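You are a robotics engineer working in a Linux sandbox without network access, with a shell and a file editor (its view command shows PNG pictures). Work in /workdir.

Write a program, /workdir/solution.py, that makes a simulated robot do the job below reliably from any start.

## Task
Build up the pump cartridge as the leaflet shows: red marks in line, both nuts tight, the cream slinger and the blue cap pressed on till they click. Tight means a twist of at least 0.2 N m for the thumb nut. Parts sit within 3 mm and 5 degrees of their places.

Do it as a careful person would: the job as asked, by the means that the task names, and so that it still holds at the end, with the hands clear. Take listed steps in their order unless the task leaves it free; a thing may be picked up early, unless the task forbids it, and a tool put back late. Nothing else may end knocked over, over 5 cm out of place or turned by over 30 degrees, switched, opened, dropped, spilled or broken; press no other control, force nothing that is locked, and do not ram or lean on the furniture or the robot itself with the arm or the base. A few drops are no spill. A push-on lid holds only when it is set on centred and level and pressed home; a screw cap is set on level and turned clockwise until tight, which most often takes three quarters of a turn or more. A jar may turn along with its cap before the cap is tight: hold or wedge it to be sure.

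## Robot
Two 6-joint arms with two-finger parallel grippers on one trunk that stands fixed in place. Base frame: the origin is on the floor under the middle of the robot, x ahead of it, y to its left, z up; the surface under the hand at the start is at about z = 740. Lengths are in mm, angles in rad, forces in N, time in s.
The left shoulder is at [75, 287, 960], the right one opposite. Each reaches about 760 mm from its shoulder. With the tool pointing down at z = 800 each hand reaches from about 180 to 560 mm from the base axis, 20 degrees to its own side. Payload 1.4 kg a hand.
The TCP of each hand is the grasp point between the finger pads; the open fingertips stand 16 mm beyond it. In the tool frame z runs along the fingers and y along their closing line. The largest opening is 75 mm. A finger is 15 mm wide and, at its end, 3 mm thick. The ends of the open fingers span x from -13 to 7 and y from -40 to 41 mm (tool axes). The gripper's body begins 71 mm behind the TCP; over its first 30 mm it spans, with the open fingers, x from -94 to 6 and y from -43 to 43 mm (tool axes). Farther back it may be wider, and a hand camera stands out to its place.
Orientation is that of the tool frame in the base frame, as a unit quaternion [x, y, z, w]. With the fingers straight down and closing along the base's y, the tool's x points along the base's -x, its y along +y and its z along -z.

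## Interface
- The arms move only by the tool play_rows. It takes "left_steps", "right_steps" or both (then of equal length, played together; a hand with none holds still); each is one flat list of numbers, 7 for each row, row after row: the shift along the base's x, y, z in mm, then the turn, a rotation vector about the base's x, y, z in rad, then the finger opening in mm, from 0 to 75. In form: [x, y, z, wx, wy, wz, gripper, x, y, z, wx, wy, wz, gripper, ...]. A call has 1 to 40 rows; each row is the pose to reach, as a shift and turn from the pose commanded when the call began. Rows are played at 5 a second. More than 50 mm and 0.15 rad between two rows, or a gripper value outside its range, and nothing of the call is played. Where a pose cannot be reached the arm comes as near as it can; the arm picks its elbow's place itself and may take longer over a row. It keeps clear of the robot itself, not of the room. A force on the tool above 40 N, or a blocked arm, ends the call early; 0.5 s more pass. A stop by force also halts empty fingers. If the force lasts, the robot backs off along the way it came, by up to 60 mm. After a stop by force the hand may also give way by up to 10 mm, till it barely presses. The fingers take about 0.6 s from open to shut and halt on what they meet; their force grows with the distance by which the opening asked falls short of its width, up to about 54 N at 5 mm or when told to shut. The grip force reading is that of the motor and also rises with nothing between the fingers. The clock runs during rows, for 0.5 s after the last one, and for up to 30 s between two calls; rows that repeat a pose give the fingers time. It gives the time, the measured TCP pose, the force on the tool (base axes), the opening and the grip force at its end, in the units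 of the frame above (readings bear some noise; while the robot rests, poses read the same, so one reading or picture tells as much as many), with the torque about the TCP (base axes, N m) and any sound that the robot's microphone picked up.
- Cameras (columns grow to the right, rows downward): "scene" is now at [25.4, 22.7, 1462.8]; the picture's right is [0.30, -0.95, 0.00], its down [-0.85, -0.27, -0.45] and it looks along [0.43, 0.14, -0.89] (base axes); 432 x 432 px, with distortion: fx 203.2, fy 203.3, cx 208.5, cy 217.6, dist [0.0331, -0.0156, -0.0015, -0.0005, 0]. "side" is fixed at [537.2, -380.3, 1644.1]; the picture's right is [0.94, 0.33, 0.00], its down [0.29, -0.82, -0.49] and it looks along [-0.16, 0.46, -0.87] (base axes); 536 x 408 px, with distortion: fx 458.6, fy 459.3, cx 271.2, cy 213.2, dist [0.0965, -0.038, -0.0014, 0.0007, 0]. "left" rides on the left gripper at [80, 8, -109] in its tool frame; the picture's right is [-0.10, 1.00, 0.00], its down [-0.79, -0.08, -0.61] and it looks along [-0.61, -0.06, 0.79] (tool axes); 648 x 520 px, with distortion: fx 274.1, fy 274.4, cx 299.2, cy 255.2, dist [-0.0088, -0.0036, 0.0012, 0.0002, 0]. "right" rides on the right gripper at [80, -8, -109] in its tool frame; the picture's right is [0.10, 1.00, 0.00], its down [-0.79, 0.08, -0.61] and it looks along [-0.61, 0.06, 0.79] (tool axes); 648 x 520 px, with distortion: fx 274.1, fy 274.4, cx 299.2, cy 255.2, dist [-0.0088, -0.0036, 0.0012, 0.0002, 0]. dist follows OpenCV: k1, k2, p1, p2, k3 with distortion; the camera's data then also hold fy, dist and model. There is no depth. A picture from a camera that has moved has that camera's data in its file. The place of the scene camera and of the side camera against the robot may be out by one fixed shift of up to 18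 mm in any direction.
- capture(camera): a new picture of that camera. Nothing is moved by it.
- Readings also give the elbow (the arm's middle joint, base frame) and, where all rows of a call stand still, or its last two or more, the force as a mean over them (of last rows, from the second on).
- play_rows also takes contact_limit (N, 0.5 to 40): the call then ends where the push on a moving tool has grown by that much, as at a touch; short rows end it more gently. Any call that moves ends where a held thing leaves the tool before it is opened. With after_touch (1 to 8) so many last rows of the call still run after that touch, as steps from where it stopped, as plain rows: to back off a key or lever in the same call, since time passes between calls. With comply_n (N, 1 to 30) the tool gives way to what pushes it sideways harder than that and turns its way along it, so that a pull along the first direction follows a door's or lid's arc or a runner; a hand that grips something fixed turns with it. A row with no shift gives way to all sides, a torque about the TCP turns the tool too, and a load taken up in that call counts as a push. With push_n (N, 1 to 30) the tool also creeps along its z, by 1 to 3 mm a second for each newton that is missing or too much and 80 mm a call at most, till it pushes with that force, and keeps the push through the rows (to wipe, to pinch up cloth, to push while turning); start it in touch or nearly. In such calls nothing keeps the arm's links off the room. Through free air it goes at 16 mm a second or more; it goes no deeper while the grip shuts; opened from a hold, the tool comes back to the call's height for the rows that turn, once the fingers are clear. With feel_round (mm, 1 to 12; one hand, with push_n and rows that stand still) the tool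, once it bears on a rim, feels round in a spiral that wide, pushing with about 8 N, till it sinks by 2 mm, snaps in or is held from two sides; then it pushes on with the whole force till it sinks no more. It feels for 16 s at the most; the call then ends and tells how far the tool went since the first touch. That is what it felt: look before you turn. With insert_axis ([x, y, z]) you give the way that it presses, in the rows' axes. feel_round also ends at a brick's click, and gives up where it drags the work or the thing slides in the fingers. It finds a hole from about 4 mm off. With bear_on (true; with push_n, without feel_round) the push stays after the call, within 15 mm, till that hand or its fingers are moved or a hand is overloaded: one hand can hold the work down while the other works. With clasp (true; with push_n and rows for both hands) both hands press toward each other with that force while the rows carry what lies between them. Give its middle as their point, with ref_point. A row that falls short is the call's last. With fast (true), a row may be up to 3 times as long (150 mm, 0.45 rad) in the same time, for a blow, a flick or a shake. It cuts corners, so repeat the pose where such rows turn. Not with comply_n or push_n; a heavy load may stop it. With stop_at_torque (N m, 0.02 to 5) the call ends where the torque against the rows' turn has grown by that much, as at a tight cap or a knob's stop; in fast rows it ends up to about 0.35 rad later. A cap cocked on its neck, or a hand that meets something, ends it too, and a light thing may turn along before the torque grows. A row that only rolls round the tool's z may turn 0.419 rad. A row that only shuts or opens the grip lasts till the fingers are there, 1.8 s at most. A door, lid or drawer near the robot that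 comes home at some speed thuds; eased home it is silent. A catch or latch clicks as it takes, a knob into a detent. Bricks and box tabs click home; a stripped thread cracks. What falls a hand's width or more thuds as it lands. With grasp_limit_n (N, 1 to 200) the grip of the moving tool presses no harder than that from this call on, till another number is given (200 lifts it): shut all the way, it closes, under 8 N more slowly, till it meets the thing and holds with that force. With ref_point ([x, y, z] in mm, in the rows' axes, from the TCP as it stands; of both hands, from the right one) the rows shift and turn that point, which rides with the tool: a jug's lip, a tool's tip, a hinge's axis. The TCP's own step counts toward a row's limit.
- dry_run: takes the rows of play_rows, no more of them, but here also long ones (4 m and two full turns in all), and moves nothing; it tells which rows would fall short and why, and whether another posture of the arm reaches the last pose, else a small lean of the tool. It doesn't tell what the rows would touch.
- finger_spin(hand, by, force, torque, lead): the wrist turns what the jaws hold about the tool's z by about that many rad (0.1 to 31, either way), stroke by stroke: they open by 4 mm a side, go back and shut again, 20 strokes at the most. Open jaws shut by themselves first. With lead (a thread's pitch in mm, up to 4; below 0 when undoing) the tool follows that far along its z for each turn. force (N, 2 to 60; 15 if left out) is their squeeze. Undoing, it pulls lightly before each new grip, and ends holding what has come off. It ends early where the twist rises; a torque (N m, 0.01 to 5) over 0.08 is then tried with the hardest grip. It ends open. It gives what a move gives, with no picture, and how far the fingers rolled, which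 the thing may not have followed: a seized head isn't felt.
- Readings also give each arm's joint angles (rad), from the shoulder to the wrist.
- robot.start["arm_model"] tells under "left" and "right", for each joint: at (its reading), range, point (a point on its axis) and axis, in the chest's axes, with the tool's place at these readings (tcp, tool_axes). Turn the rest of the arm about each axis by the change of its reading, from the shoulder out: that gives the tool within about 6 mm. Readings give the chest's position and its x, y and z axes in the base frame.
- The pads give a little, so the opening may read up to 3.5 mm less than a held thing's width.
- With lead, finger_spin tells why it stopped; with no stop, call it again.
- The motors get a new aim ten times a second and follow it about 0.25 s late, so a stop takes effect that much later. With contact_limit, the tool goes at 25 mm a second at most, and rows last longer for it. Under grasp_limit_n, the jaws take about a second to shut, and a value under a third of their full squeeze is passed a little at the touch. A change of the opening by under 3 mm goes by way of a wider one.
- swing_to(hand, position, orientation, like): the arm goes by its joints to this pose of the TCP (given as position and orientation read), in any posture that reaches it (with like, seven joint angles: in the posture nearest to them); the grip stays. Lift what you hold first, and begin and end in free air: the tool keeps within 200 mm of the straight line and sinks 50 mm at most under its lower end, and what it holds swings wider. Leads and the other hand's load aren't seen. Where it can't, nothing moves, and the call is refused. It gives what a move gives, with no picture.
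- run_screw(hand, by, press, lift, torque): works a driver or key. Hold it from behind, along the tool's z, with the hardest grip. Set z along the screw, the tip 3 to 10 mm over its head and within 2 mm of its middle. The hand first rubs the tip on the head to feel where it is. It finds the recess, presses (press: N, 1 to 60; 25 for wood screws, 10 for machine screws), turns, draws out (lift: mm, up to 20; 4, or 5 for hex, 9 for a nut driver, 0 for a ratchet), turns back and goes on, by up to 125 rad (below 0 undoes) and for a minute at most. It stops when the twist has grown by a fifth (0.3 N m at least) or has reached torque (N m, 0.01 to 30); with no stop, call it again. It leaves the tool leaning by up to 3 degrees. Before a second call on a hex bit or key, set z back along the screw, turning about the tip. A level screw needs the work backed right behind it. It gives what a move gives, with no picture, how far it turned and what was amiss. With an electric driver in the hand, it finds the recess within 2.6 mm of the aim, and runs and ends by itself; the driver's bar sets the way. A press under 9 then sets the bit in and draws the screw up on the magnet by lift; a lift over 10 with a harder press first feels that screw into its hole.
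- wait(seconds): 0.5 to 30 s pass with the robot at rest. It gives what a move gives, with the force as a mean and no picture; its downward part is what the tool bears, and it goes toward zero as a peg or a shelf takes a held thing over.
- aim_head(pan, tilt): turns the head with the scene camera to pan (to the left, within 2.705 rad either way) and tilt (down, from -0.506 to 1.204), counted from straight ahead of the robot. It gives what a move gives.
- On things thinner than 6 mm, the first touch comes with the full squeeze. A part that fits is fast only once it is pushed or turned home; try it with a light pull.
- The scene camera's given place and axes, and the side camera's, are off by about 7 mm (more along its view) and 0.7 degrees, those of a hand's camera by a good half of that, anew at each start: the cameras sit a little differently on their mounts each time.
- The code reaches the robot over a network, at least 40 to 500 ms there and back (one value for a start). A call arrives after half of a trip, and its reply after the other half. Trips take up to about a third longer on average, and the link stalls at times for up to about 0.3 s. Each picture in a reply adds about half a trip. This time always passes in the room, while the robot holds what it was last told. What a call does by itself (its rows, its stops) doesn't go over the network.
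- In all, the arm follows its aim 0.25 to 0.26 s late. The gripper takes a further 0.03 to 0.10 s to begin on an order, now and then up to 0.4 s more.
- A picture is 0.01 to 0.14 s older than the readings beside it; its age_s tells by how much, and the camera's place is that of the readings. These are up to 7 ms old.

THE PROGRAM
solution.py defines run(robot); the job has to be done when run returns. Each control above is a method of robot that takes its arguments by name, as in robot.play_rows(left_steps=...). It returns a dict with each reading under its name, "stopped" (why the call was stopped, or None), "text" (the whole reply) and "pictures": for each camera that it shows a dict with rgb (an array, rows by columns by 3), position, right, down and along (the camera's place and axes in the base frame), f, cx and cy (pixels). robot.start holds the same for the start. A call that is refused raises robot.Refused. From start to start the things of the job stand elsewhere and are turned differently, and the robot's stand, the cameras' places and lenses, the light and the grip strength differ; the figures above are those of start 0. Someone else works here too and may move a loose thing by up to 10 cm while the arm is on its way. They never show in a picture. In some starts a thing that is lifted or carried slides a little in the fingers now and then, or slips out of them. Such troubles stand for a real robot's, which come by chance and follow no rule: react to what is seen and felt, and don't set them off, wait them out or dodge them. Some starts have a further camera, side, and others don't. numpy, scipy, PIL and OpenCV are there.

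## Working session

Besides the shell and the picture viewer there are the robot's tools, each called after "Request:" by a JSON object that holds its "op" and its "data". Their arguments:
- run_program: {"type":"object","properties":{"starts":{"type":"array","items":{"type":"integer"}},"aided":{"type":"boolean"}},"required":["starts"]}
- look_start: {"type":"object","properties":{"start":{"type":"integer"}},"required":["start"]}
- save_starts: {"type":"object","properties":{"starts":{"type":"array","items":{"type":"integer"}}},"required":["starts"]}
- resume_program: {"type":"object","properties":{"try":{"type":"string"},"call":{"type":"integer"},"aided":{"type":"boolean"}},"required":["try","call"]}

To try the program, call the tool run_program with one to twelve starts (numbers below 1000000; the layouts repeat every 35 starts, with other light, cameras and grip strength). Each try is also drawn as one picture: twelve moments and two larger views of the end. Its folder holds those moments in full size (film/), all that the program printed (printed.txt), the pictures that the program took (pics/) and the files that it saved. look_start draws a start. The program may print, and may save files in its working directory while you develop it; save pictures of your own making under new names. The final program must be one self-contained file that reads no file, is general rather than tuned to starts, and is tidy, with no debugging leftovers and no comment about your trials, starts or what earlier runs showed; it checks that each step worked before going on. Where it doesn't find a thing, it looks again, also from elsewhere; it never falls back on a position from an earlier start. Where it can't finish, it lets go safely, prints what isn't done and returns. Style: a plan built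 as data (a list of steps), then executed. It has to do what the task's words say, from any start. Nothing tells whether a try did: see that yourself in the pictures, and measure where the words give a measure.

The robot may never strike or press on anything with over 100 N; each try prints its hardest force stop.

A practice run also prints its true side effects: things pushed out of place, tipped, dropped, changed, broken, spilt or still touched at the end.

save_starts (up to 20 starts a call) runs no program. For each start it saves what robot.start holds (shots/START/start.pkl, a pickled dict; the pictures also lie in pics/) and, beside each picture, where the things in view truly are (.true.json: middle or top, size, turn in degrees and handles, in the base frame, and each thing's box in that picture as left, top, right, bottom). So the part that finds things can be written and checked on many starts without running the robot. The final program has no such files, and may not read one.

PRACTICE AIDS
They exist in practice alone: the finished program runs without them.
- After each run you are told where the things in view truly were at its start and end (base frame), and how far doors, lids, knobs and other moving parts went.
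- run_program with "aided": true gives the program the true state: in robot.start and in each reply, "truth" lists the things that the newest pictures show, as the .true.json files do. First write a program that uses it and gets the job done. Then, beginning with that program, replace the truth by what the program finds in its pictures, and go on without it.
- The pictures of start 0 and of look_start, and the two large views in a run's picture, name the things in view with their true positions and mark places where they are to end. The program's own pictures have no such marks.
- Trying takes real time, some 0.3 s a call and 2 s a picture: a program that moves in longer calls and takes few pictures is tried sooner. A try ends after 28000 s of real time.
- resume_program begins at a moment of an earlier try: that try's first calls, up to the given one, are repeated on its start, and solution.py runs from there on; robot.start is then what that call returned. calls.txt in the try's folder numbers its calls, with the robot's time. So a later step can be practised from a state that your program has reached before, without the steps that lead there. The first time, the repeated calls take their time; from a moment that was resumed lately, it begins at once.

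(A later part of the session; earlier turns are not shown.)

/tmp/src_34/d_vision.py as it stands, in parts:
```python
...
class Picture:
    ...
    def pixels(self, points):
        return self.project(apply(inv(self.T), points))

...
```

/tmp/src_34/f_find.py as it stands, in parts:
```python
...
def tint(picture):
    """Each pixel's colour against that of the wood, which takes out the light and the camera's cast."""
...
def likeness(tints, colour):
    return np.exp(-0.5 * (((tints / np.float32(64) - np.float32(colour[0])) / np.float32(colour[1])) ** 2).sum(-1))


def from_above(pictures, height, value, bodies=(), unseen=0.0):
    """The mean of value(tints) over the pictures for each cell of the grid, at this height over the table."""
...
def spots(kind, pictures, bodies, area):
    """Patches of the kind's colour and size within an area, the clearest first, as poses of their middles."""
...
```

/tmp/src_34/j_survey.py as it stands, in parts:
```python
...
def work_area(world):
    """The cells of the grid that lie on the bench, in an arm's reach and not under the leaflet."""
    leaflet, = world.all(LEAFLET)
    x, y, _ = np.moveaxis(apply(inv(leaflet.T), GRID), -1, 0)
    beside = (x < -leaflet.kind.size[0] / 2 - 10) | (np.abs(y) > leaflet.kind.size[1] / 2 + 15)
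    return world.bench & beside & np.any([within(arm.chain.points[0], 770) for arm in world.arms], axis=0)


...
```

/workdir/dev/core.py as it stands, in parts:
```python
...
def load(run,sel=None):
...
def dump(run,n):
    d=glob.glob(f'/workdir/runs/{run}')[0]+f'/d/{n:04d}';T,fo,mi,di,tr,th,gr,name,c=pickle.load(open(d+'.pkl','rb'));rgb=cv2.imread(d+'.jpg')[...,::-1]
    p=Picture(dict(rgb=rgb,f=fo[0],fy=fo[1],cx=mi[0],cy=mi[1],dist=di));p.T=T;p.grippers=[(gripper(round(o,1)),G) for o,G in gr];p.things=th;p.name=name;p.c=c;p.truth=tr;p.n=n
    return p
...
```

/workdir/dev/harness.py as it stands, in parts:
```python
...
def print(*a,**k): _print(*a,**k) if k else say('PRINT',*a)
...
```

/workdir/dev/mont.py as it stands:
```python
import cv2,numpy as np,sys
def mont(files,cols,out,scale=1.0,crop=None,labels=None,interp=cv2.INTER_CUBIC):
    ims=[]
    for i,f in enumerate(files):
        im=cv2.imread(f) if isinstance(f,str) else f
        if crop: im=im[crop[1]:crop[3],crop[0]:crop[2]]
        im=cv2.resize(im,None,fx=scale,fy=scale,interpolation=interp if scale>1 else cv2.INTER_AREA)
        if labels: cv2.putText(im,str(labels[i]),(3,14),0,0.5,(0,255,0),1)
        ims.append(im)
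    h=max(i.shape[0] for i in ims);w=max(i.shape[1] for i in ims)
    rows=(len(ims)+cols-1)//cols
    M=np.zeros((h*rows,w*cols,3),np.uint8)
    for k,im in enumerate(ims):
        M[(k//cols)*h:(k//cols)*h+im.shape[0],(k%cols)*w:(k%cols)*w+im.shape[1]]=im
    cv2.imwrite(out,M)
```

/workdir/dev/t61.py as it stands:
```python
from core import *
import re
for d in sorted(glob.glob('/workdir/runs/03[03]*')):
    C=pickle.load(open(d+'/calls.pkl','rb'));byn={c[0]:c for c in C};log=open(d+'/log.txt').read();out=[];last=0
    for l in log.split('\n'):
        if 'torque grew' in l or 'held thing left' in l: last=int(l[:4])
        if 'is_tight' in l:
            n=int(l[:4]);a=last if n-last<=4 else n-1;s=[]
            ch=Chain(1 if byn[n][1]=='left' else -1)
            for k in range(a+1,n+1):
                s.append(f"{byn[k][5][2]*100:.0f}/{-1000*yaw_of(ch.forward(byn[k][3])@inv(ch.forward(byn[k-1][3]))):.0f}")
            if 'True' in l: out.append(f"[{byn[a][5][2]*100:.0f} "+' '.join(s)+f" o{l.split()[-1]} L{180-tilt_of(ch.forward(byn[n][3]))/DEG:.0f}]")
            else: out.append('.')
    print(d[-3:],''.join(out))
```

View /workdir/v/a.png

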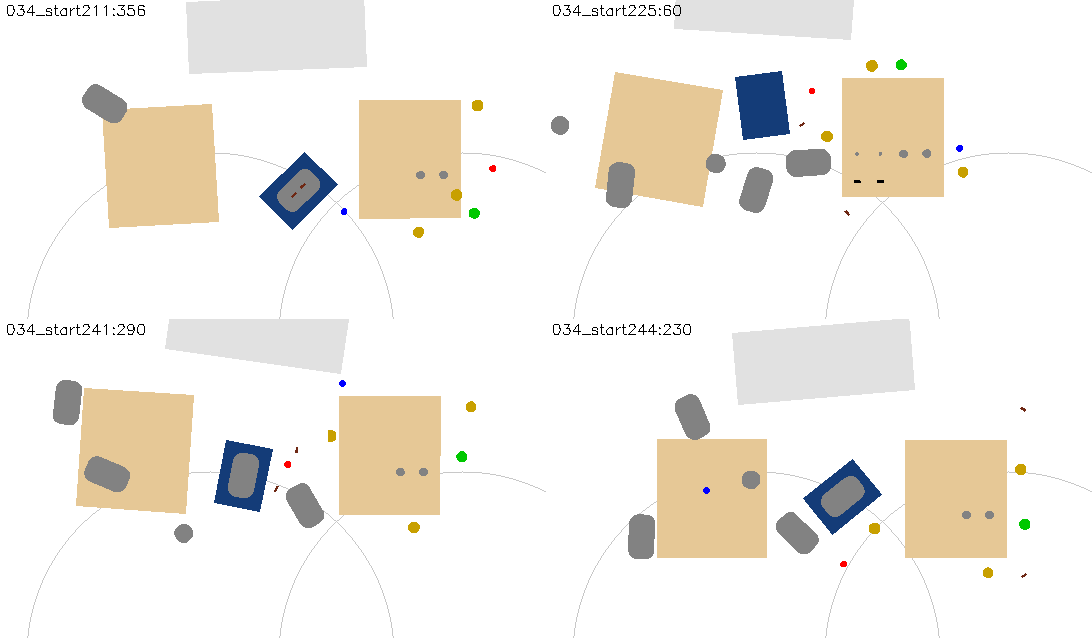

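```bash
cd /workdir/dev; cat show.py; W=200 ./lg 034_start216 697 772 | grep -v "see .* tray\|back_off\|find_nested\|close_looks\|identify\|PRINT"; ls ../runs/034_start225/d | head -32 | grep jpg | tr '\n' ' '; python show.py '034*225' 9 11 13 15 17 19 -b 130 -s 2 -c 6 -p 672 474 757
```

```text
"""show.py run n1 n2 ... [-b box] [-s scale] [-f] : dumps with overlays"""
from core import *
import argparse
a=argparse.ArgumentParser();a.add_argument('run');a.add_argument('n',type=int,nargs='+');a.add_argument('-b',type=int,default=0);a.add_argument('-s',type=float,default=1);a.add_argument('-c',type=int,default=3);a.add_argument('-r',action='store_true');a.add_argument('-p',type=float,nargs=3);a=a.parse_args()
ims=[]
for n in a.n:
    p=dump(a.run,n);th,name,c=p.things,p.name,p.c
    B=[] if a.r else [(KINDS[k].shape,T) for k,T in th if k!='leaflet' and apply(inv(p.T),T[:3,3])[2]>10 and (p.shows(p.pixels(T[:3,3]),-200))]
    im=draw(p,B,a.s,(a.p or c) if a.b else None,a.b);cv2.putText(im,f'{n} {name}',(4,14),0,.5,(0,255,255),1);ims.append(im)
while len(ims)%a.c and len(ims)>a.c: ims.append(ims[0]*0)
cv2.imwrite('/workdir/v/a.png',np.vstack([np.hstack(ims[i:i+a.c]) for i in range(0,len(ims),a.c)]))
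 697 see l stand q=0.75 n=724 d=214 [-1.4 0 -0.3 0 0.2 0.1]
 697 see l end cover q=0.77 n=551 d=182 [0 -0.2 0.1 0.1 0 0]
 698 see r stand q=0.52 n=946 d=320 [0 -0.2 0.1 0 0 0]
 698 see r end cover q=0.68 n=420 d=303 [0 0 -0.1 0 0 0]
 698 inspect [0.68 0.24] [697, 698] [([-0.0, -21.2], 85.0, 109, 0)] 
 698 ==== checkpoint 19 blue cap real 2615s cpu 197s
 698 choose_grip red valve at [757 -135 740] cost inf 
 698 improvised red valve 2.4 open 24 lean 56 at [2 -1 14] across [-0.5 0.7 -0.4] [2.2s]
 700 see r red valve q=0.56 n=174 d=176 [-1.4 -1.1 0.8 -0.1 -0.1 -0.5]
 702 see r red valve q=0.66 n=196 d=153 [-0.1 -0.6 0.9 0.1 -0.1 0]
 705 close_on TROUBLE the fingers, 0.0 mm apart, missed the red valve
 720 seek red valve [(array([771., -146., 747]), 90)] true [([773.0, -140.0, 747.0], -113.0, 90)] [3.1s]
 720 choose_grip red valve at [762 -142 747] cost inf 
 720 improvised red valve 
 722 see r red valve q=0.41 n=173 d=183 [-2 -0.2 0.5 -0.5 -0.4 0.3]
 724 see r red valve q=0.33 n=188 d=160 [-1 0.5 0 -0.7 0.2 0.3]
 728 draw_nearer [1.6s]
 741 seek red valve [(array([773., -148., 747]), 88)] true [([771.0, -143.0, 747.0], -122.0, 90)] [3.6s]
 741 choose_grip red valve at [765 -142 747] cost inf 
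 741 improvised red valve 
 743 see r red valve q=0.62 n=186 d=180 [0.2 -0.7 -2.1 -1.5 -0.6 -0.4]
 745 see r red valve q=0.56 n=176 d=158 [-0.8 -0.1 -0.5 0 -0.1 0.5]
 749 draw_nearer [2.1s]
 762 seek red valve [(array([767., -152., 747]), 87)] true [([768.0, -148.0, 747.0], -126.0, 90)] [3.3s]
 762 choose_grip red valve at [759 -146 746] cost inf 
 762 improvised red valve 
 764 see r red valve q=0.41 n=168 d=185 [-0.8 -0.2 1.5 0.9 -0.1 -0.3]
 766 see r red valve q=0.41 n=187 d=160 [-1.1 -0.2 0.8 0.1 0 -0.1]
 770 draw_nearer [2.2s]
 770 GAVE UP red valve Trouble('the red valve cannot be gripped where it lay')
0003.jpg 0005.jpg 0007.jpg 0009.jpg 0011.jpg 0013.jpg 0015.jpg 0017.jpg 0019.jpg 0022.jpg 0024.jpg 0026.jpg 0028.jpg 0030.jpg 0032.jpg 0035.jpg 
```

View /workdir/v/a.png

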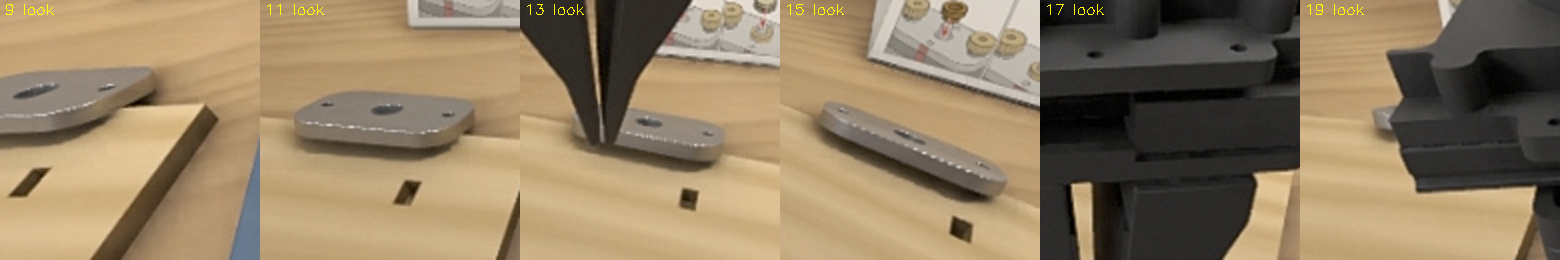

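```bash
cd /workdir/dev; cat > t66.py <<'E'
from core import *
w=pickle.load(open('/workdir/runs/034_start225/ck_0057.pkl','rb'))[0].world
P=[dump('034*225',n) for n in (3,5,7,9,11,13,15,17,19,22,24,26,28,30,32)]
c=np.array([672,474,757.]);i=np.unravel_index(norm(GRID-c,axis=2).argmin(),GRID.shape[:2])
print(work_area(w)[i],w.bench[i],w.all(LEAFLET)[0].centre)
known=[t.body for t in w.things if t.kind in (STAND,LEAFLET)]
print([s[:3,3].round() for s in islice(spots(THICK_RING,P,known,work_area(w)),10)])
for p in P[3:7]:
    u=p.pixels(c+(0,22,5)).round().astype(int);print(tint(p)[u[1],u[0]]/64,p.rgb[u[1],u[0]],likeness(tint(p)[u[1],u[0]],STEEL))
cv2.imwrite('/workdir/v/a.png',np.hstack([255*from_above(P,22,lambda t:likeness(t,STEEL),known)[::-1,::-1],200*work_area(w)[::-1,::-1]]))
E
python t66.py
```

```text
1 1 [864.96 281.23 871.02]
[array([482., 178., 749.]), array([422., 628., 775.]), array([410., 298., 749.]), array([475., 645., 749.]), array([368., 635., 762.]), array([465., 285., 749.]), array([458., 128., 775.]), array([452., 225., 775.]), array([470., 390., 762.]), array([358., 315., 749.])]Traceback (most recent call last):
  File "/workdir/dev/t66.py", line 9, in <module>
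    u=p.pixels(c+(0,22,5)).round().astype(int);print(tint(p)[u[1],u[0]]/64,p.rgb[u[1],u[0]],likeness(tint(p)[u[1],u[0]],STEEL))
                                                     ~~~~~~~^^^^^^^^^^^
IndexError: index 657 is out of bounds for axis 1 with size 648
```

View /workdir/v/a.png

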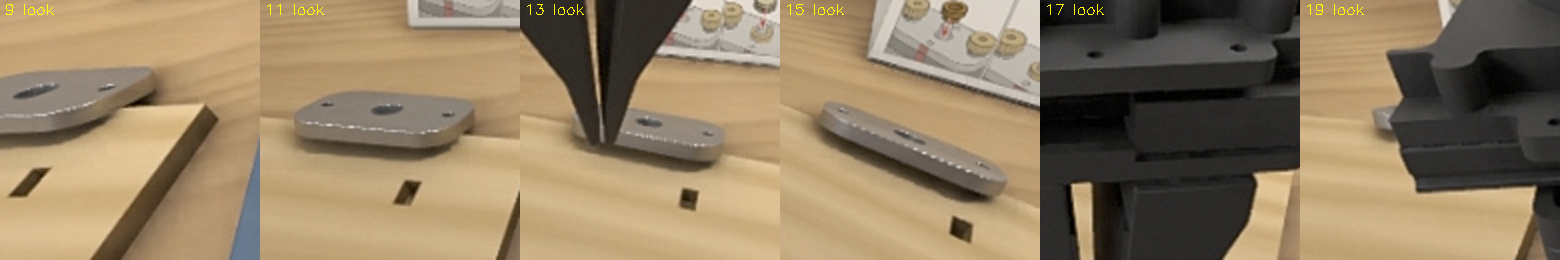

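```bash
cd /workdir/dev; sed -i 's/P\[3:7\]/P[4:7]/' t66.py; python t66.py
```

```text
1 1 [864.96 281.23 871.02]
[array([482., 178., 749.]), array([422., 628., 775.]), array([410., 298., 749.]), array([475., 645., 749.]), array([368., 635., 762.]), array([465., 285., 749.]), array([458., 128., 775.]), array([452., 225., 775.]), array([470., 390., 762.]), array([358., 315., 749.])]
[-0.12 -0.27  0.03] [121 111 101] 0.56858367
[-0.08 -0.16 -1.09] [36 31 25] 0.046324193
[-0.02 -0.02  0.11] [165 135  97] 0.00014205885[ WARN:0@3.836] global loadsave.cpp:1063 imwrite_ Unsupported depth image for selected encoder is fallbacked to CV_8U.
```

View /workdir/v/a.png

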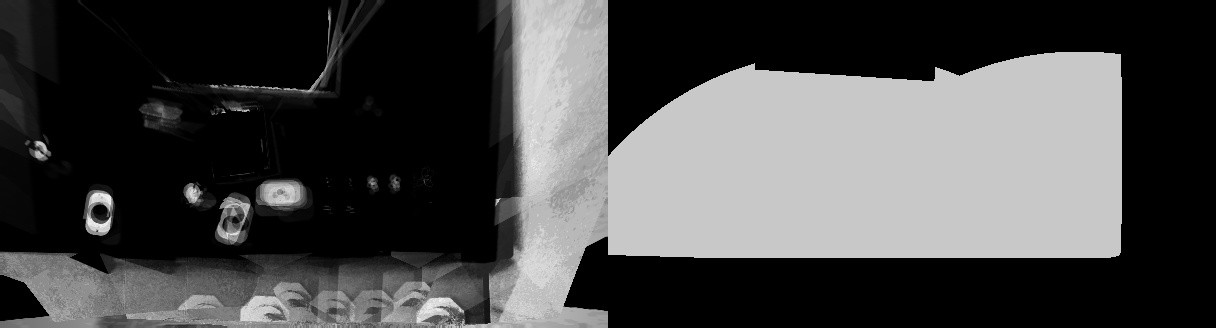

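```bash
cd /workdir/dev; cat cl.py; python cl.py 034_start216 699-706; grep -E "^ (699|70[0-6])" ../runs/034_start216/log.txt | grep "settle\|tray" | cut -c1-130; python cl.py 034_start216 725-728;  python show.py '034*216' 700 702 724 745 -b 170 -s 2 -c 4
```

```text
import sys;sys.path.insert(0,'/workdir/dev')
from core import *
np.set_printoptions(suppress=True,precision=1,linewidth=200)
C=pickle.load(open(f'/workdir/runs/{sys.argv[1]}/calls.pkl','rb'))
f=lambda v,p=1:' '.join(f'{x:.{p}f}' for x in v)
for spec in sys.argv[2:]:
  a,b=map(int,spec.split('-'));T0=None
  for n,name,cq,q,F,M,goal,held in C:
    if a<=n<=b:
        ch=Chain(1 if name=='left' else -1);T,K=ch.forward(q),ch.forward(cq);T0=T if T0 is None else T0
        print(n,name[0],'d',f(T[:3,3]-T0[:3,3]),'yaw',f([yaw_of(T@inv(T0))],2),'| lead',f(K[:3,3]-T[:3,3]),f([yaw_of(K@inv(T))],3),'F',f(F,0),'Mz',f(M[2:],2),'lean',round(180-tilt_of(T)/DEG))
699 r d 0.0 0.0 0.0 yaw 0.00 | lead 1.9 2.4 6.7 0.006 F 0 -1 -0 Mz -0.04 lean 56
701 r d 20.8 5.5 -13.3 yaw -0.01 | lead 1.3 1.5 6.2 0.006 F -1 -1 -0 Mz -0.03 lean 56
703 r d 34.9 9.2 -22.3 yaw -0.01 | lead 0.9 1.6 5.7 0.005 F -1 0 -0 Mz 0.01 lean 57
704 r d 35.0 8.6 -22.4 yaw -0.01 | lead 0.8 2.2 5.8 0.007 F -1 0 0 Mz -0.01 lean 57
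705 r d 34.9 9.0 -22.3 yaw -0.01 | lead 0.9 1.8 5.7 0.006 F -0 -0 -0 Mz 0.02 lean 57
706 r d 35.0 8.8 13.8 yaw -0.01 | lead 1.2 2.1 10.0 0.004 F 2 1 -0 Mz -0.01 lean 57
 699    settle r [-1.06 -0.49 -1.62] bias [ 1.1  2.   5.8 11.1 -7.4  1.9]
 701    settle r [-0.16  0.51 -0.47] bias [ 1.2  1.9  5.9 10.7 -8.   2.8]
 703    settle r [0.23 0.22 0.17] bias [ 1.1  1.8  5.8 10.4 -7.8  3.5]
725 r d 0.0 0.0 0.0 yaw 0.00 | lead 1.0 2.6 5.4 0.012 F 2 0 -1 Mz -0.04 lean 53
726 r d 2.5 3.0 -3.4 yaw 0.01 | lead -12.8 -2.7 -21.8 0.000 F 2 1 1 Mz -0.01 lean 54
727 r d -70.0 -15.8 -15.4 yaw 0.01 | lead -8.0 -1.6 -6.4 0.000 F 5 1 -2 Mz -0.05 lean 52
728 r d -69.4 -14.9 21.1 yaw 0.01 | lead 0.9 1.5 9.5 0.010 F 1 0 -1 Mz -0.03 lean 52
```

View /workdir/v/a.png

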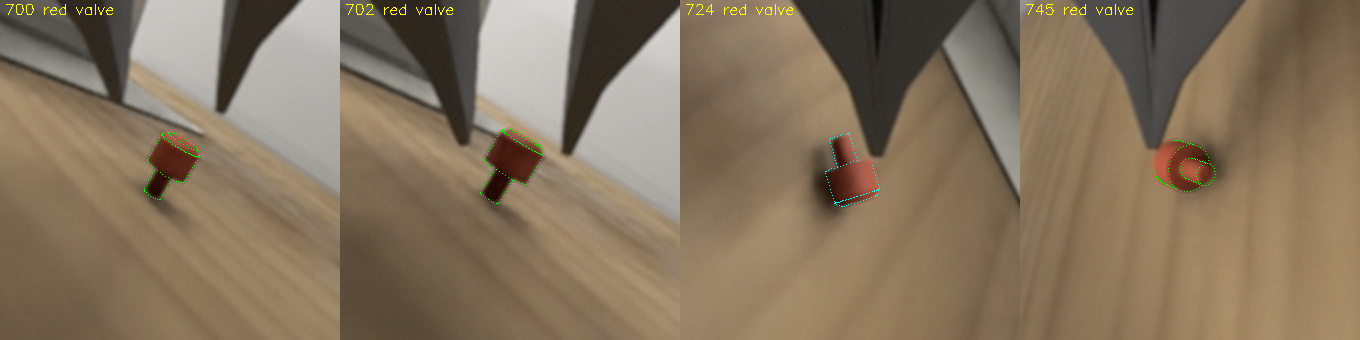

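```bash
cd /workdir/dev; F='see .* tray\|back_off\|find_nested\|close_looks\|identify\|PRINT\|see . stand'; W=170 ./lg 034_start216 366 378 | grep -v "$F" | tail -6; echo; W=170 ./lg 034_start216 440 446 | grep -v "$F" | tail -3; echo; W=170 ./lg 034_start216 628 690 | grep -v "$F\|see \|TROUBLE"; echo;  W=170 ./lg 034_start231 232 256 | grep -v "$F"; echo; W=170 ./lg 034_start231 590 600 | grep -v "$F"; echo; W=170 ./lg 034_start241 189 232 | grep -v "$F"; echo; W=170 ./lg 034_start226 182 200 | grep -v "$F"
```

```text
 374 see r end cover q=0.83 n=38 d=196 [-0.2 0.1 0.5 0.1 0.1 0]
 374 inspect [0.8 1.02] [373, 374] [([0.0, 0.0], 82.0, 0, 0)] 
 374 ==== checkpoint 12 end cover real 1446s cpu 132s
 374 choose_grip washer at [445 -102 762] cost 1.16 left w=18.0 lean=8 [3.6s]
 374 choose_grip washer at [444 -156 762] cost 1.95 left w=18.0 lean=30 [1.3s]
 377 see l washer q=0.53 n=158 d=192 [-0.4 0.2 0.3 -0.1 2 -0.2]

 440 tap 10 aim [0 0] [0.3 -0.4 9.6] [-0.1 -0.5 6.1] F [0.2 0.1 0.6] 
 440 lower [-0.1 -0.5 6.1] lean 7 left 
 443 start_thread 6.0 

 628 inspect [0.66 -0.48] [627, 628] [([0.9, 1.1], 102.0, 112, 0)] 
 628 ==== checkpoint 18 slinger real 2404s cpu 182s
 628 choose_grip blue cap at [673 -144 740] cost 2.39 right w=14.0 lean=55 
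 634 close_on 13.0 of 14.0 
 642 line_up [1.3s]
 644 tap 9 aim [0 0] [0.8 -0.7 6.2] [0.8 -0.6 3.2] F [0.4 0.8 0] 
 644 lower [0.8 -0.6 3.2] lean 55 right 
 646 !! play_rows stopped in row 14 (right hand): the arm was blocked (hand on something outside); the commanded pose is now the measured one ['stopped in row 14 (right h
 655 line_up [1.4s]
 657 tap 9 aim [0 0] [-0.7 -0.4 7.9] [-0.7 -0.2 4.7] F [-2.1 -1.1 0.2] 
 657 lower [-0.7 -0.2 4.7] lean 55 right 
 659 !! play_rows stopped in row 14 (right hand): the arm was blocked (hand on something outside); the commanded pose is now the measured one ['stopped in row 14 (right h
 662 choose_grip blue cap at [301 40 740] cost 0.06 left w=14.0 lean=0 
 662 choose_grip blue cap at [303 -12 740] cost 0.06 left w=14.0 lean=0 
 662 choose_grip blue cap at [309 99 740] cost 0.06 left w=14.0 lean=0 
 662 choose_grip blue cap at [305 -63 740] cost 0.06 left w=14.0 lean=0 
 668 set_down [296 31 764] 
 675 seek blue cap [(array([301., 44., 752]), 1)] true [([303.0, 44.0, 752.0], -162.0, 0)] [1.3s]
 675 choose_grip blue cap at [301 43 740] cost 0.07 left w=14.0 lean=1 
 681 close_on 12.9 of 14.0 
 688 line_up [1.1s]
 690 tap 9 aim [0 0] [-0.9 -0.2 5] [-0.7 0.2 2.9] F [1.5 -0.2 -0.4] 
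 690 lower [-0.7 0.2 2.9] lean 2 left 

 235 see l thick stator ring q=0.68 n=723 d=228 [-0.9 0.3 -0.5 -0.2 0 -0.2]
 236 see r thick stator ring q=0.72 n=797 d=222 [0.2 -0.1 0.8 -0.1 0.1 0.1]
 236 inspect [0.7 -0.67] [235, 236] [([-1.3, 0.6], 34.0, 0, 0)] 
 236 ==== checkpoint 3 thick stator ring real 1045s cpu 161s
 236 choose_grip tall rotor at [563 409 744] cost 2.08 left w=14.0 lean=47 
 238 see l tall rotor q=0.37 n=516 d=186 [-0.1 -2.1 -0.5 1.1 0.2 6.4]
 240 choose_grip tall rotor at [564 408 743] cost 3.11 left w=14.0 lean=56 
 242 see l tall rotor q=0.26 n=439 d=186 [0 0 0 0 0 0]
 255 seek tall rotor [(array([578., 404., 765]), 33)] true [([578.0, 403.0, 764.0], -32.0, 33)] [14.6s]
 255 choose_grip tall rotor at [564 409 743] cost 2.52 left w=14.0 lean=25 

 591 !! play_rows stopped in row 6 (left hand): the torque grew by the amount asked; the commanded pose is now the measured one ['stopped in row 6 (left hand): the torque
 593 is_tight True [-0.36 -0.29 0.36] 24.6 
 595 tighten [3.4s]
 596 see l end cover q=0.75 n=865 d=171 [-0.2 -0.5 0.6 0 0 0.1]
 596 inspect [0.57 5.02] [596] [] 
 596 ==== checkpoint 15 thumb nut real 2138s cpu 231s
 596 choose_grip thumb nut at [536 -47 752] cost 1.69 left w=24.5 lean=51 [3.3s]
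 598 see l thumb nut q=0.43 n=232 d=184 [0.4 -0.5 -0.8 1.3 -0.2 1.3]
 600 choose_grip thumb nut at [537 -48 752] cost 5.63 right w=24.5 lean=39 [5.2s]

 190 see l tall rotor q=0.32 n=682 d=138 [0.3 -0.6 0 0.4 0.4 -0.1]
 192 see r fingers q=0.63 n=186 d=196 [0.8 0.4 0.6 0 0 0.1]
 192 see r tall rotor q=0.25 n=511 d=181 [0 0 0 0 0 0]
 192 pass_on TROUBLE the tall rotor is not where it was
 197 see l tall rotor q=0.32 n=675 d=138 [0.2 -0.2 0.2 -0.1 0 -0.4]
 199 see r fingers q=0.56 n=199 d=195 [0.8 -0.6 0 0.1 0.1 -0.2]
 199 see r tall rotor q=0.24 n=516 d=181 [0 0 0 0 0 0]
 199 pass_on TROUBLE the tall rotor is not where it was
 202 choose_grip tall rotor at [437 415 775] cost 5.72 left w=42.0 lean=8 [1.4s]
 202 choose_grip tall rotor at [442 420 775] cost 5.90 left w=42.0 lean=1 [1.1s]
 202 choose_grip tall rotor at [462 422 775] cost 2.20 left w=14.0 lean=64 
 202 choose_grip tall rotor at [462 372 775] cost 2.44 left w=8.0 lean=49 
 202 choose_grip tall rotor at [444 472 775] cost 2.68 left w=14.0 lean=61 
 202 choose_grip tall rotor at [426 453 775] cost 5.95 left w=42.0 lean=8 [1.1s]
 202 choose_grip tall rotor at [426 440 775] cost 6.19 left w=42.0 lean=7 [1.0s]
 202 choose_grip tall rotor at [432 428 775] cost 5.86 left w=42.0 lean=7 
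 202 choose_grip tall rotor at [484 423 775] cost 5.89 left w=42.0 lean=1 [1.1s]
 202 choose_grip tall rotor at [471 400 775] cost 5.84 left w=42.0 lean=1 [1.1s]
 202 choose_grip tall rotor at [490 376 775] cost 5.89 left w=42.0 lean=1 
 202 choose_grip tall rotor at [479 382 775] cost 5.62 left w=42.0 lean=1 
 202 choose_grip tall rotor at [356 257 760] cost 3.68 right w=42.0 lean=45 [1.0s]
 202 choose_grip tall rotor at [380 301 760] cost 5.98 left w=42.0 lean=1 
 202 choose_grip tall rotor at [361 253 760] cost 3.49 right w=42.0 lean=45 [1.1s]
 202 choose_grip tall rotor at [349 269 760] cost 3.82 right w=42.0 lean=41 
 208 set_down [457 404 790] 
 220 seek tall rotor [(array([453., 395., 776]), 90)] true [([452.0, 393.0, 776.0], 7.0, 90)] [10.5s]
 220 choose_grip tall rotor at [460 420 776] cost 4.46 left w=14.0 lean=22 
 222 see l tall rotor q=0.62 n=517 d=176 [-0.1 0.7 -0.6 -0.3 1.5 -0.4]
 224 see l tall rotor q=0.59 n=527 d=149 [0.5 0 0 0 -0.3 -0.1]
 226 close_on 13.5 of 14.0 
 229 see l thick stator ring q=0.80 n=91 d=173 [0.4 -0.2 0.1 -0.2 -0.1 0]
 229 see l tall rotor q=0.65 n=499 d=133 [-0.4 -0.1 -0.2 -0.1 0.2 0.5]

 182 see l thick stator ring q=0.69 n=724 d=217 [1.3 0.4 -0.1 -0.1 -0.3 -0.1]
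 183 see r thick stator ring q=0.70 n=829 d=271 [-0.3 -0.2 0.1 0 0.3 -0.1]
 183 inspect [0.68 -0.24] [182, 183] [([1.4, 0.2], 34.0, 0, 0)] 
 183 ==== checkpoint 3 thick stator ring real 867s cpu 129s
 183 choose_grip tall rotor at [273 660 740] cost 0.53 left w=14.0 lean=15 
 185 see l tall rotor q=0.18 n=544 d=191 [0 0 0 0 0 0]
```

```bash
cd /workdir/dev; for f in ../runs/03[034]*/log.txt; do echo -n "${f:17:3}: "; awk '/checkpoint 17/{p=1} /checkpoint 19/{p=0} p' $f | grep -E "Fitter.lower|bear_down|Fitter.press" | sed -E 's/.*lower .*lean ([0-9]+) .*/L\1/; s/.*bear_down ([0-9]) \[.* ([-0-9.]+) *\] \[.*/c\1@\2/; s/.*Fitter.press.*/P/; s/.*TROUBLE.*/T/' | tr '\n' ' '; echo -n "| "; done; echo; W=170 ./lg 034_start241 0 190 "tall rotor" | head -12; python show.py '034*241' 190 192 222 -b 260 -s 1.5 -c 3
```

```text
143: L45 c1@1.5 L36 c2@1.3 | 144: L22 c1@0.2 L8 c2@1.2 | 149: L0 c1@0.9 L1 c2@-0.5 | 152: L7 c1@0.1 L1 c2@2.5 | 155: | 156: | 158: L8 c1@1.3 L37 c2@1. | 162: L23 c1@2.1 L31 c2@1.7 | 163: L48 c1@-0.3 | 168: L1 c1@0.3 L73 T | 171: | 174: L30 c1@0.2 L0 c2@0.2 | 176: L44 c1@1. L37 c2@2.1 | 177: L31 c1@1.1 L1 c2@-2.1 | 180: L38 c1@1.4 L20 c1@3.2 c2@0.9 P | 181: L8 c1@2.2 L57 c2@-0.8 | 182: L1 c1@1.3 L16 c2@-0.9 | 183: L0 c1@1.8 L37 c2@1.8 | 185: L30 c1@0.9 L38 c2@0. | 186: L40 c1@-1.1 T L55 c2@0.2 | 188: L31 c1@1.1 L0 c2@0. | 189: L24 c1@0.5 L1 c2@-0.8 | 192: L37 c1@1. T T L4 c1@1.2 c1@2.6 P c1@4.6 P | 194: L38 c1@-0.4 L42 c2@0.6 | 211: | 216: L8 c1@1. L55 T L55 T L2 c2@2.9 | 219: L1 c1@0.4 L0 c2@1.3 | 224: L9 c1@2. L52 c1@1.9 c2@0.8 P | 225: | 226: L0 c1@-0.9 L15 c2@-0.7 | 230: L39 c1@1.9 L1 c2@0.3 | 231: L7 c1@2.2 L43 c2@-0.5 | 233: L50 c1@0. L38 c2@0. | 238: L1 c1@0.9 L37 c2@-0.2 | 241: | 244: | 
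 33 identify [687.5 350 762] tall rotor 0.45 tilt 31 proof 0 [6.6s]
 39 identify [690 347.5 762] tall rotor 0.40 tilt 32 proof 0 [6.5s]
 180 choose_grip tall rotor at [683 352 745] cost 6.11 left w=42.0 lean=51 [1.0s]
 182 see l tall rotor q=0.47 n=450 d=180 [0.4 -1.5 -2.2 -0.2 -0.5 2.4]
 184 see l tall rotor q=0.46 n=487 d=153 [-0.1 0 0 0.1 0 0.3]
 190 see l tall rotor q=0.32 n=682 d=138 [0.3 -0.6 0 0.4 0.4 -0.1]
```

View /workdir/v/a.png

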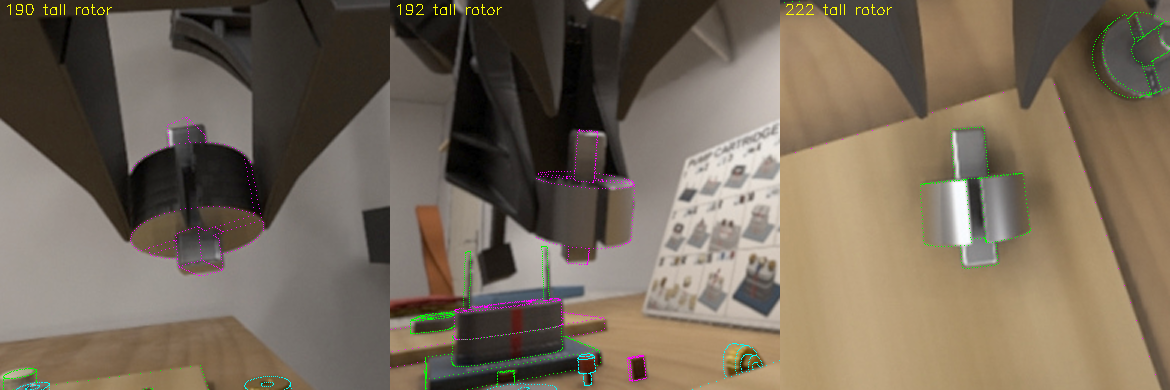

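```bash
cd /workdir/dev; F='tray\|back_off\|find_nested\|close_looks\|identify\|PRINT\|see . stand\|see . end\|see . thi\|choose_grip'; W=110 ./lg 034_start219 485 512 | grep -v "$F"; echo; W=110 ./lg 034_start230 270 320 | grep -v "$F" | head -28; echo; W=110 ./lg 034_start238 76 124 | grep -v "$F" | head -26
```

```text
 486 close_on 16.6 of 18.0 
 490 see r washer q=0.61 n=136 d=147 [-0.1 -0.2 -0.1 -0.1 2.5 0]
 494 see l washer q=0.13 n=24 d=261 [0 0 0 0 0 0]
 494 see r washer q=0.56 n=135 d=147 [-0.2 -0.1 -0.3 -0.2 -0.1 0]
 494 line_up [1.2s]
 496 tap 14 aim [0 0] [-0.2 -1.1 10.3] [1.5 -0.4 10.6] F [-0.4 -0.1 0.7] 
 499 lower TROUBLE the washer does not go home
 504 see r washer q=0.63 n=135 d=148 [-0.3 0 -0.5 -0.1 0.8 -0.1]
 508 see l washer q=0.10 n=27 d=319 [0 0 0 0 0 0]
 508 see r washer q=0.59 n=135 d=148 [-0.2 -0.1 -0.4 -0.1 0.2 0]
 508 line_up [1.3s]
 510 tap 14 aim [0 0] [-0.5 -0.3 10.8] [0.4 -0.5 9.6] F [-0.7 -2 0.3] 

 271 see l short vane q=0.65 n=117 d=157 [0.2 0.1 0.3 0 0 -0.3]
 274 close_on 2.6 of 4.0 
 278 see l short vane q=0.56 n=62 d=142 [0 0.1 -0.5 0.2 0.5 -0.2]
 282 see r short rotor q=0.60 n=414 d=197 [0.3 -0.2 -0.3 0.4 0.1 -0.6]
 282 see r short vane q=0.74 n=16 d=203 [-0.2 -0.2 -0.1 -0.1 -0.5 -0.1]
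 282 see l short rotor q=0.68 n=197 d=159 [-0.2 0 0.2 0 0 0]
 282 see l short vane q=0.00 n=0 d=142 [0 0 0 0 0 0]
 282 line_up 
 284 tap 15.5 aim [0 0] [0 -0.3 15] [0.1 -2.4 13.8] F [1 -0.4 1.4] 
 286 tap 15.5 aim [0 0.3] [-0.3 -0.5 15.4] [0.2 -1.7 13.3] F [0.3 0.1 2.9] 
 288 tap 15.5 aim [0 0.6] [-0.4 -0.3 15.9] [0 -1.5 13.4] F [-1.1 0.2 1.3] 
 290 tap 15.5 aim [0.3 0.6] [-0.1 0.5 16.7] [0.3 -1.8 13.7] F [0.9 -0.4 2.7] 
 292 tap 15.5 aim [0.9 0.3] [-0.2 -0.9 15.7] [0.2 -2.1 13.4] F [0.3 0 1.5] 
 294 tap 15.5 aim [0.9 0.6] [-0.2 -0.5 15.6] [0.3 -1.3 13.7] F [0.1 -0.1 3] 
 296 tap 15.5 aim [0.9 0.6] [2.4 -0.3 17.2] [1.4 -1.6 15.4] F [-2.4 -0.6 1.7] 
 298 tap 15.5 aim [0.6 0.9] [1.3 0.3 17.6] [0.5 -1.3 13.9] F [0.9 -0.6 2.1] 
 300 tap 15.5 aim [-0.3 1.2] [0.2 1.2 17.3] [0.2 -1 14.3] F [-1.2 -1.3 2.1] 
 302 tap 15.5 aim [-1.2 0.6] [0 0.7 16.9] [0 -1 13.8] F [-3.2 -2.4 0.9] 
 302 lower TROUBLE the short vane does not go in
 307 see l short vane q=0.61 n=56 d=142 [-0.1 0.1 -0.1 0 0.4 -0.2]
 311 see r short rotor q=0.67 n=631 d=135 [-0.1 0 0 0.1 0 0.6]
 311 see r short vane q=0.55 n=117 d=141 [1 -0.1 0.1 -0.2 -0.9 -0.3]
 311 see l short rotor q=0.61 n=194 d=159 [-0.1 0 0.1 0 0 0]
 311 see l short vane q=0.00 n=0 d=142 [0 0 0 0 0 0]
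 311 line_up 
 313 tap 15.5 aim [0 0] [-0.7 -0.8 15.3] [0.6 -2 13.3] F [0.1 -0.2 0.8] 
 315 tap 15.5 aim [0 0.3] [0.4 0 15.4] [0.8 -1.1 13.4] F [1 0.1 1.8] 
 317 tap 15.5 aim [-0.3 0.3] [0.1 0 15.4] [1 -0.7 13.3] F [0.5 -0.7 1.5] 

 76 see l dowel pin q=0.36 n=101 d=182 [-1.1 -0.1 1.6 1.1 -0.3 -0.5]
 78 see l dowel pin q=0.50 n=124 d=158 [-1.2 0 3.5 -0.3 -0.7 -0.1]
 80 close_on 4.5 of 6.0 
 83 see l dowel pin q=0.63 n=54 d=146 [-0.2 -0.1 -0.4 0.4 0.1 0]
 87 see r dowel pin q=0.39 n=54 d=260 [-1.2 -4 1.6 -0.9 0.4 0]
 87 see l dowel pin q=0.20 n=60 d=143 [0 0 0 0 0 0]
 87 line_up 
 89 tap 12 aim [0 0] [0.6 -0.9 18.5] [0.8 -1.5 18.5] F [1.5 0.4 7.6] 
 91 tap 12 aim [0 0.3] [0.8 -0.8 18.5] [1.1 -1.2 18.4] F [-0.9 0.4 7.8] 
 93 tap 12 aim [-0.3 0.3] [1 -0.2 18.4] [1.3 -0.8 18.5] F [-0.6 -0.8 8.8] 
 95 tap 12 aim [-0.3 0.3] [1.5 -0.5 18.6] [1.8 -0.4 18.3] F [-0.5 0.2 7.8] 
 97 tap 12 aim [-0.3 0.3] [1.3 -0.4 18.4] [1.7 -0.7 18.3] F [-1.1 -0.5 8.4] 
 99 tap 12 aim [-0.3 0.3] [1.2 0.2 18.6] [1.4 0 18.4] F [0.8 0 9] 
 101 tap 12 aim [-0.3 0.3] [1.1 0.5 18.3] [1.3 0.5 18.3] F [0.1 0.6 9.1] 
 103 tap 12 aim [-0.6 0.3] [-0.7 1.5 18.3] [-0.5 1.3 18.3] F [0.5 -0.1 8.8] 
 105 tap 12 aim [-0.6 0] [-1 0.3 18.5] [-0.8 0.1 18.4] F [0 0.3 8.9] 
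 107 tap 12 aim [-0.6 -0.3] [-0.6 -0.2 18.5] [-0.5 -0.1 18.4] F [-0.7 -0.1 9.2] 
 107 lower TROUBLE the dowel pin does not go in
 112 see l dowel pin q=0.58 n=61 d=144 [1.4 0.7 0.1 0.4 -1.6 0]
 116 see r dowel pin q=0.47 n=66 d=253 [-1 -2.1 -1.6 -0.7 0.7 0.1]
 116 see l dowel pin q=0.11 n=64 d=144 [0 0 0 0 0 0]
 116 line_up [1.4s]
 118 tap 12 aim [0 0] [0.9 -0.2 17.4] [1 0.2 17.4] F [-1.3 -0.4 6.9] 
 120 tap 12 aim [-0.3 0] [1.1 0 17.4] [1.1 0.4 17.3] F [-2.8 0.8 8.7] 
 122 tap 12 aim [-0.3 0] [1 0.6 17.6] [1.2 0.4 17.3] F [-0.3 0.2 6.2] 
 124 tap 12 aim [-0.6 0] [0.9 -0.1 17.5] [1.1 0 17.4] F [-0.6 0.2 7.6] 
```

```bash
cd /workdir/dev; F='see \|back_off\|PRINT\|choose_grip'; W=90 ./lg 034_start238 505 610 | grep -v "$F" | sed 's/play_rows stopped in//; s/the torque grew.*/TQ/'; echo; W=90 ./lg 034_start226 685 760 | grep -v "$F"| sed 's/play_rows stopped in//; s/the torque grew.*/TQ/'; echo; W=90 ./lg 034_start216 505 570 | grep -v "$F"| sed 's/play_rows stopped in//; s/the torque grew.*/TQ/'
```

```text
 506 stroke left 7.2 2.9 [1.7s]
 506 stroke right 3.0 2.1 [1.0s]
 538 !!  row 26 (left hand): TQ
 539 is_tight False [-0.25 -0.35 0.14] 24.1 
 542 !!  row 6 (left hand): TQ
 545 is_tight False [0 0.11 0.27] 23.1 
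 548 !!  row 5 (left hand): TQ
 549 is_tight False [0.02 0.03 0.07] 23.4 
 552 !!  row 5 (left hand): TQ
 553 is_tight False [0.06 0.2 0.05] 22.7 
 556 !!  row 6 (left hand): TQ
 559 is_tight False [0.17 0.25 0.3] 23.0 
 562 !!  row 5 (left hand): TQ
 565 is_tight False [0.23 0.23 0.17] 23.4 
 568 !!  row 5 (left hand): TQ
 569 is_tight False [0.06 0.2 0.05] 23.0 
 572 !!  row 5 (left hand): TQ
 575 is_tight False [0.16 0.23 0.28] 23.0 
 578 !!  row 5 (left hand): TQ
 579 is_tight False [0.16 0.22 0.12] 23.5 
 582 !!  row 5 (left hand): TQ
 583 is_tight False [0.07 0.12 0.14] 23.7 
 586 !!  row 5 (left hand): TQ
 587 is_tight False [0.18 0.32 0.03] 23.3 
 590 !!  row 6 (left hand): TQ
 593 is_tight False [0.02 0.21 0.31] 22.7 
 597 tighten TROUBLE the thumb nut does not come tight
 599 stroke left 7.2 2.9 [1.6s]
 599 stroke right 3.0 2.1 
 603 !!  row 6 (left hand): TQ
 604 is_tight False [0 0.07 0.16] 23.9 
 607 !!  row 3 (left hand): TQ
 609 is_tight True [0.19 0.3 0.35] 24.5 

 691 line_up [1.2s]
 693 tap 10 aim [0 0] [-1.2 0 7.8] [-0.1 1.3 3.7] F [1.3 0.7 -0.6] 
 693 lower [-0.1 1.3 3.7] lean 3 left 
 696 start_thread 3.1 
 699 stroke left 6.6 2.9 [1.6s]
 699 stroke right -1.4 1.0 
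 733 !!  row 6 (left hand): TQ
 736 is_tight False [-0.17 -0.13 0.24] 24.6 
 739 !!  row 5 (left hand): TQ
 742 is_tight False [-0.27 -0.06 0.3] 23.5 
 746 tighten TROUBLE the thumb nut does not come tight
 748 stroke left 6.7 2.9 [1.4s]
 748 stroke right -1.4 1.0 
 752 !!  row 5 (left hand): TQ
 754 is_tight True [0.16 0.33 0.37] 22.9 
 756 tighten [2.4s]
 757 inspect [0.59 2.84] [757] [([40.6, -0.0], 98.0, -99, 0), ([-40.6, 0.0], 98.0, 94, 0)]
 757 ==== checkpoint 16 thumb nut real 2741s cpu 343s

 506 line_up [1.0s]
 508 tap 10 aim [0 0] [0.1 0 8] [0.6 0.5 6.9] F [0.5 -0.1 0.9] 
 508 lower [0.6 0.5 6.9] lean 41 left 
 511 start_thread 7.2 
 514 stroke left 7.2 2.9 [1.3s]
 514 stroke right -1.1 1.0 
 548 !!  row 6 (left hand): TQ
 549 is_tight False [0.14 0.24 0.16] 24.3 
 552 !!  row 4 (left hand): TQ
 555 is_tight False [0.26 0.3 0.27] 23.1 
 558 !!  row 20 (left hand): the held thing left the tool; the command
 560 tighten TROUBLE the thumb nut does not come tight
 561 stroke left 7.2 2.9 [1.7s]
 561 stroke right -1.1 1.0 
 565 !!  row 13 (left hand): TQ
 566 is_tight True [0.15 0.04 0.47] 23.3 
 568 tighten [2.7s]
 569 inspect [0.65 7.81] [569] [([-40.3, -0.6], 98.0, 166, 0), ([41.3, 0.8], 98.0, -5, 0)]
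 569 ==== checkpoint 16 thumb nut real 2181s cpu 171s
```

```bash
cd /workdir/dev; python cl.py 034_start238 532-566 | cut -d' ' -f1,7,8,13,19,20 | tr '\n' ';'; echo; python cl.py 034_start226 729-743 | cut -d' ' -f1,7,8,13,19,20| tr '\n' ';'; echo; sed -i "s/03\[03\]/034/" t61.py; python t61.py; grep -h -A12 "^ *545\b" ../runs/034_start238/calls.txt | head -3 | cut -c1-400
```

```text
532 yaw 0.00 0.9 Mz -0.01;533 yaw 0.01 0.2 Mz -0.01;534 yaw -2.86 0.4 Mz 0.05;535 yaw -0.01 1.0 Mz -0.04;536 yaw -2.86 1.4 Mz 0.06;537 yaw -0.00 0.5 Mz -0.03;538 yaw -2.66 0.0 Mz -0.07;539 yaw -2.69 0.1 Mz 0.14;540 yaw 0.01 1.0 Mz -0.05;541 yaw 0.02 -0.1 Mz -0.01;542 yaw -0.10 0.0 Mz -0.19;543 yaw -0.13 0.2 Mz 0.19;544 yaw -0.18 -0.0 Mz 0.24;545 yaw -0.22 -0.1 Mz 0.27;546 yaw 0.03 1.4 Mz -0.01;547 yaw 0.03 0.6 Mz -0.01;548 yaw -0.01 -0.0 Mz -0.26;549 yaw -0.05 -0.1 Mz 0.07;550 yaw 0.03 1.9 Mz -0.02;551 yaw 0.04 0.7 Mz -0.01;552 yaw -0.01 0.0 Mz -0.21;553 yaw -0.05 0.4 Mz 0.05;554 yaw 0.03 0.3 Mz -0.01;555 yaw 0.04 -0.1 Mz -0.01;556 yaw -0.14 0.0 Mz -0.19;557 yaw -0.17 0.3 Mz 0.17;558 yaw -0.21 0.2 Mz 0.25;559 yaw -0.26 0.1 Mz 0.30;560 yaw 0.02 1.3 Mz 0.03;561 yaw 0.03 1.1 Mz 0.02;562 yaw -0.02 -0.0 Mz -0.23;563 yaw -0.05 0.2 Mz 0.21;564 yaw -0.09 0.2 Mz 0.19;565 yaw -0.16 0.0 Mz 0.17;566 yaw 0.02 1.3 Mz -0.01;
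729 yaw 0.00 1.3 Mz 0.08;730 yaw 2.86 0.4 Mz -0.07;731 yaw 0.02 1.2 Mz 0.13;732 yaw 2.87 1.2 Mz -0.05;733 yaw 2.76 -0.0 Mz -0.19;734 yaw 2.71 0.2 Mz 0.18;735 yaw 2.67 0.4 Mz 0.20;736 yaw 2.63 0.3 Mz 0.24;737 yaw 2.88 2.8 Mz 0.01;738 yaw 2.89 0.5 Mz 0.00;739 yaw 2.85 -0.0 Mz -0.12;740 yaw 2.82 0.2 Mz 0.22;741 yaw 2.79 0.4 Mz 0.25;742 yaw 2.74 0.8 Mz 0.30;743 yaw 2.88 1.0 Mz -0.01;
211 
216 .[-16 22/27 27/38 35/32 o[0.0s] L8]..[2 47/9 o[0.0s] L1]
219 .[-26 22/35 34/42 o[0.0s] L6]....[-19 20/27 35/43 o[0.0s] L0]
224 ...[-20 26/24 36/33 o[0.0s] L3]..[-15 26/21 36/37 o[0.0s] L5]
225 
226 ..[-11 30/26 38/23 o[0.0s] L12]..[-26 30/27 37/34 o[0.0s] L8]
230 ......[-11 19/21 34/37 o[0.0s] L1].....[-26 28/23 38/28 o[0.0s] L1]
231 ...[-15 25/20 36/32 o[0.0s] L12]...[-10 28/18 32/32 38/31 o[0.0s] L3]
233 ..[-9 25/24 28/42 34/36 o[0.0s] L3]..[-17 28/21 39/34 o[0.0s] L3]
238 .............[-3 31/29 35/30 o[0.0s] L2]...[-20 23/18 39/37 o[0.0s] L1]
241 
244 
545 1552.8 s play_rows
546 1554.1 s play_rows
547 1557.4 s play_rows
```

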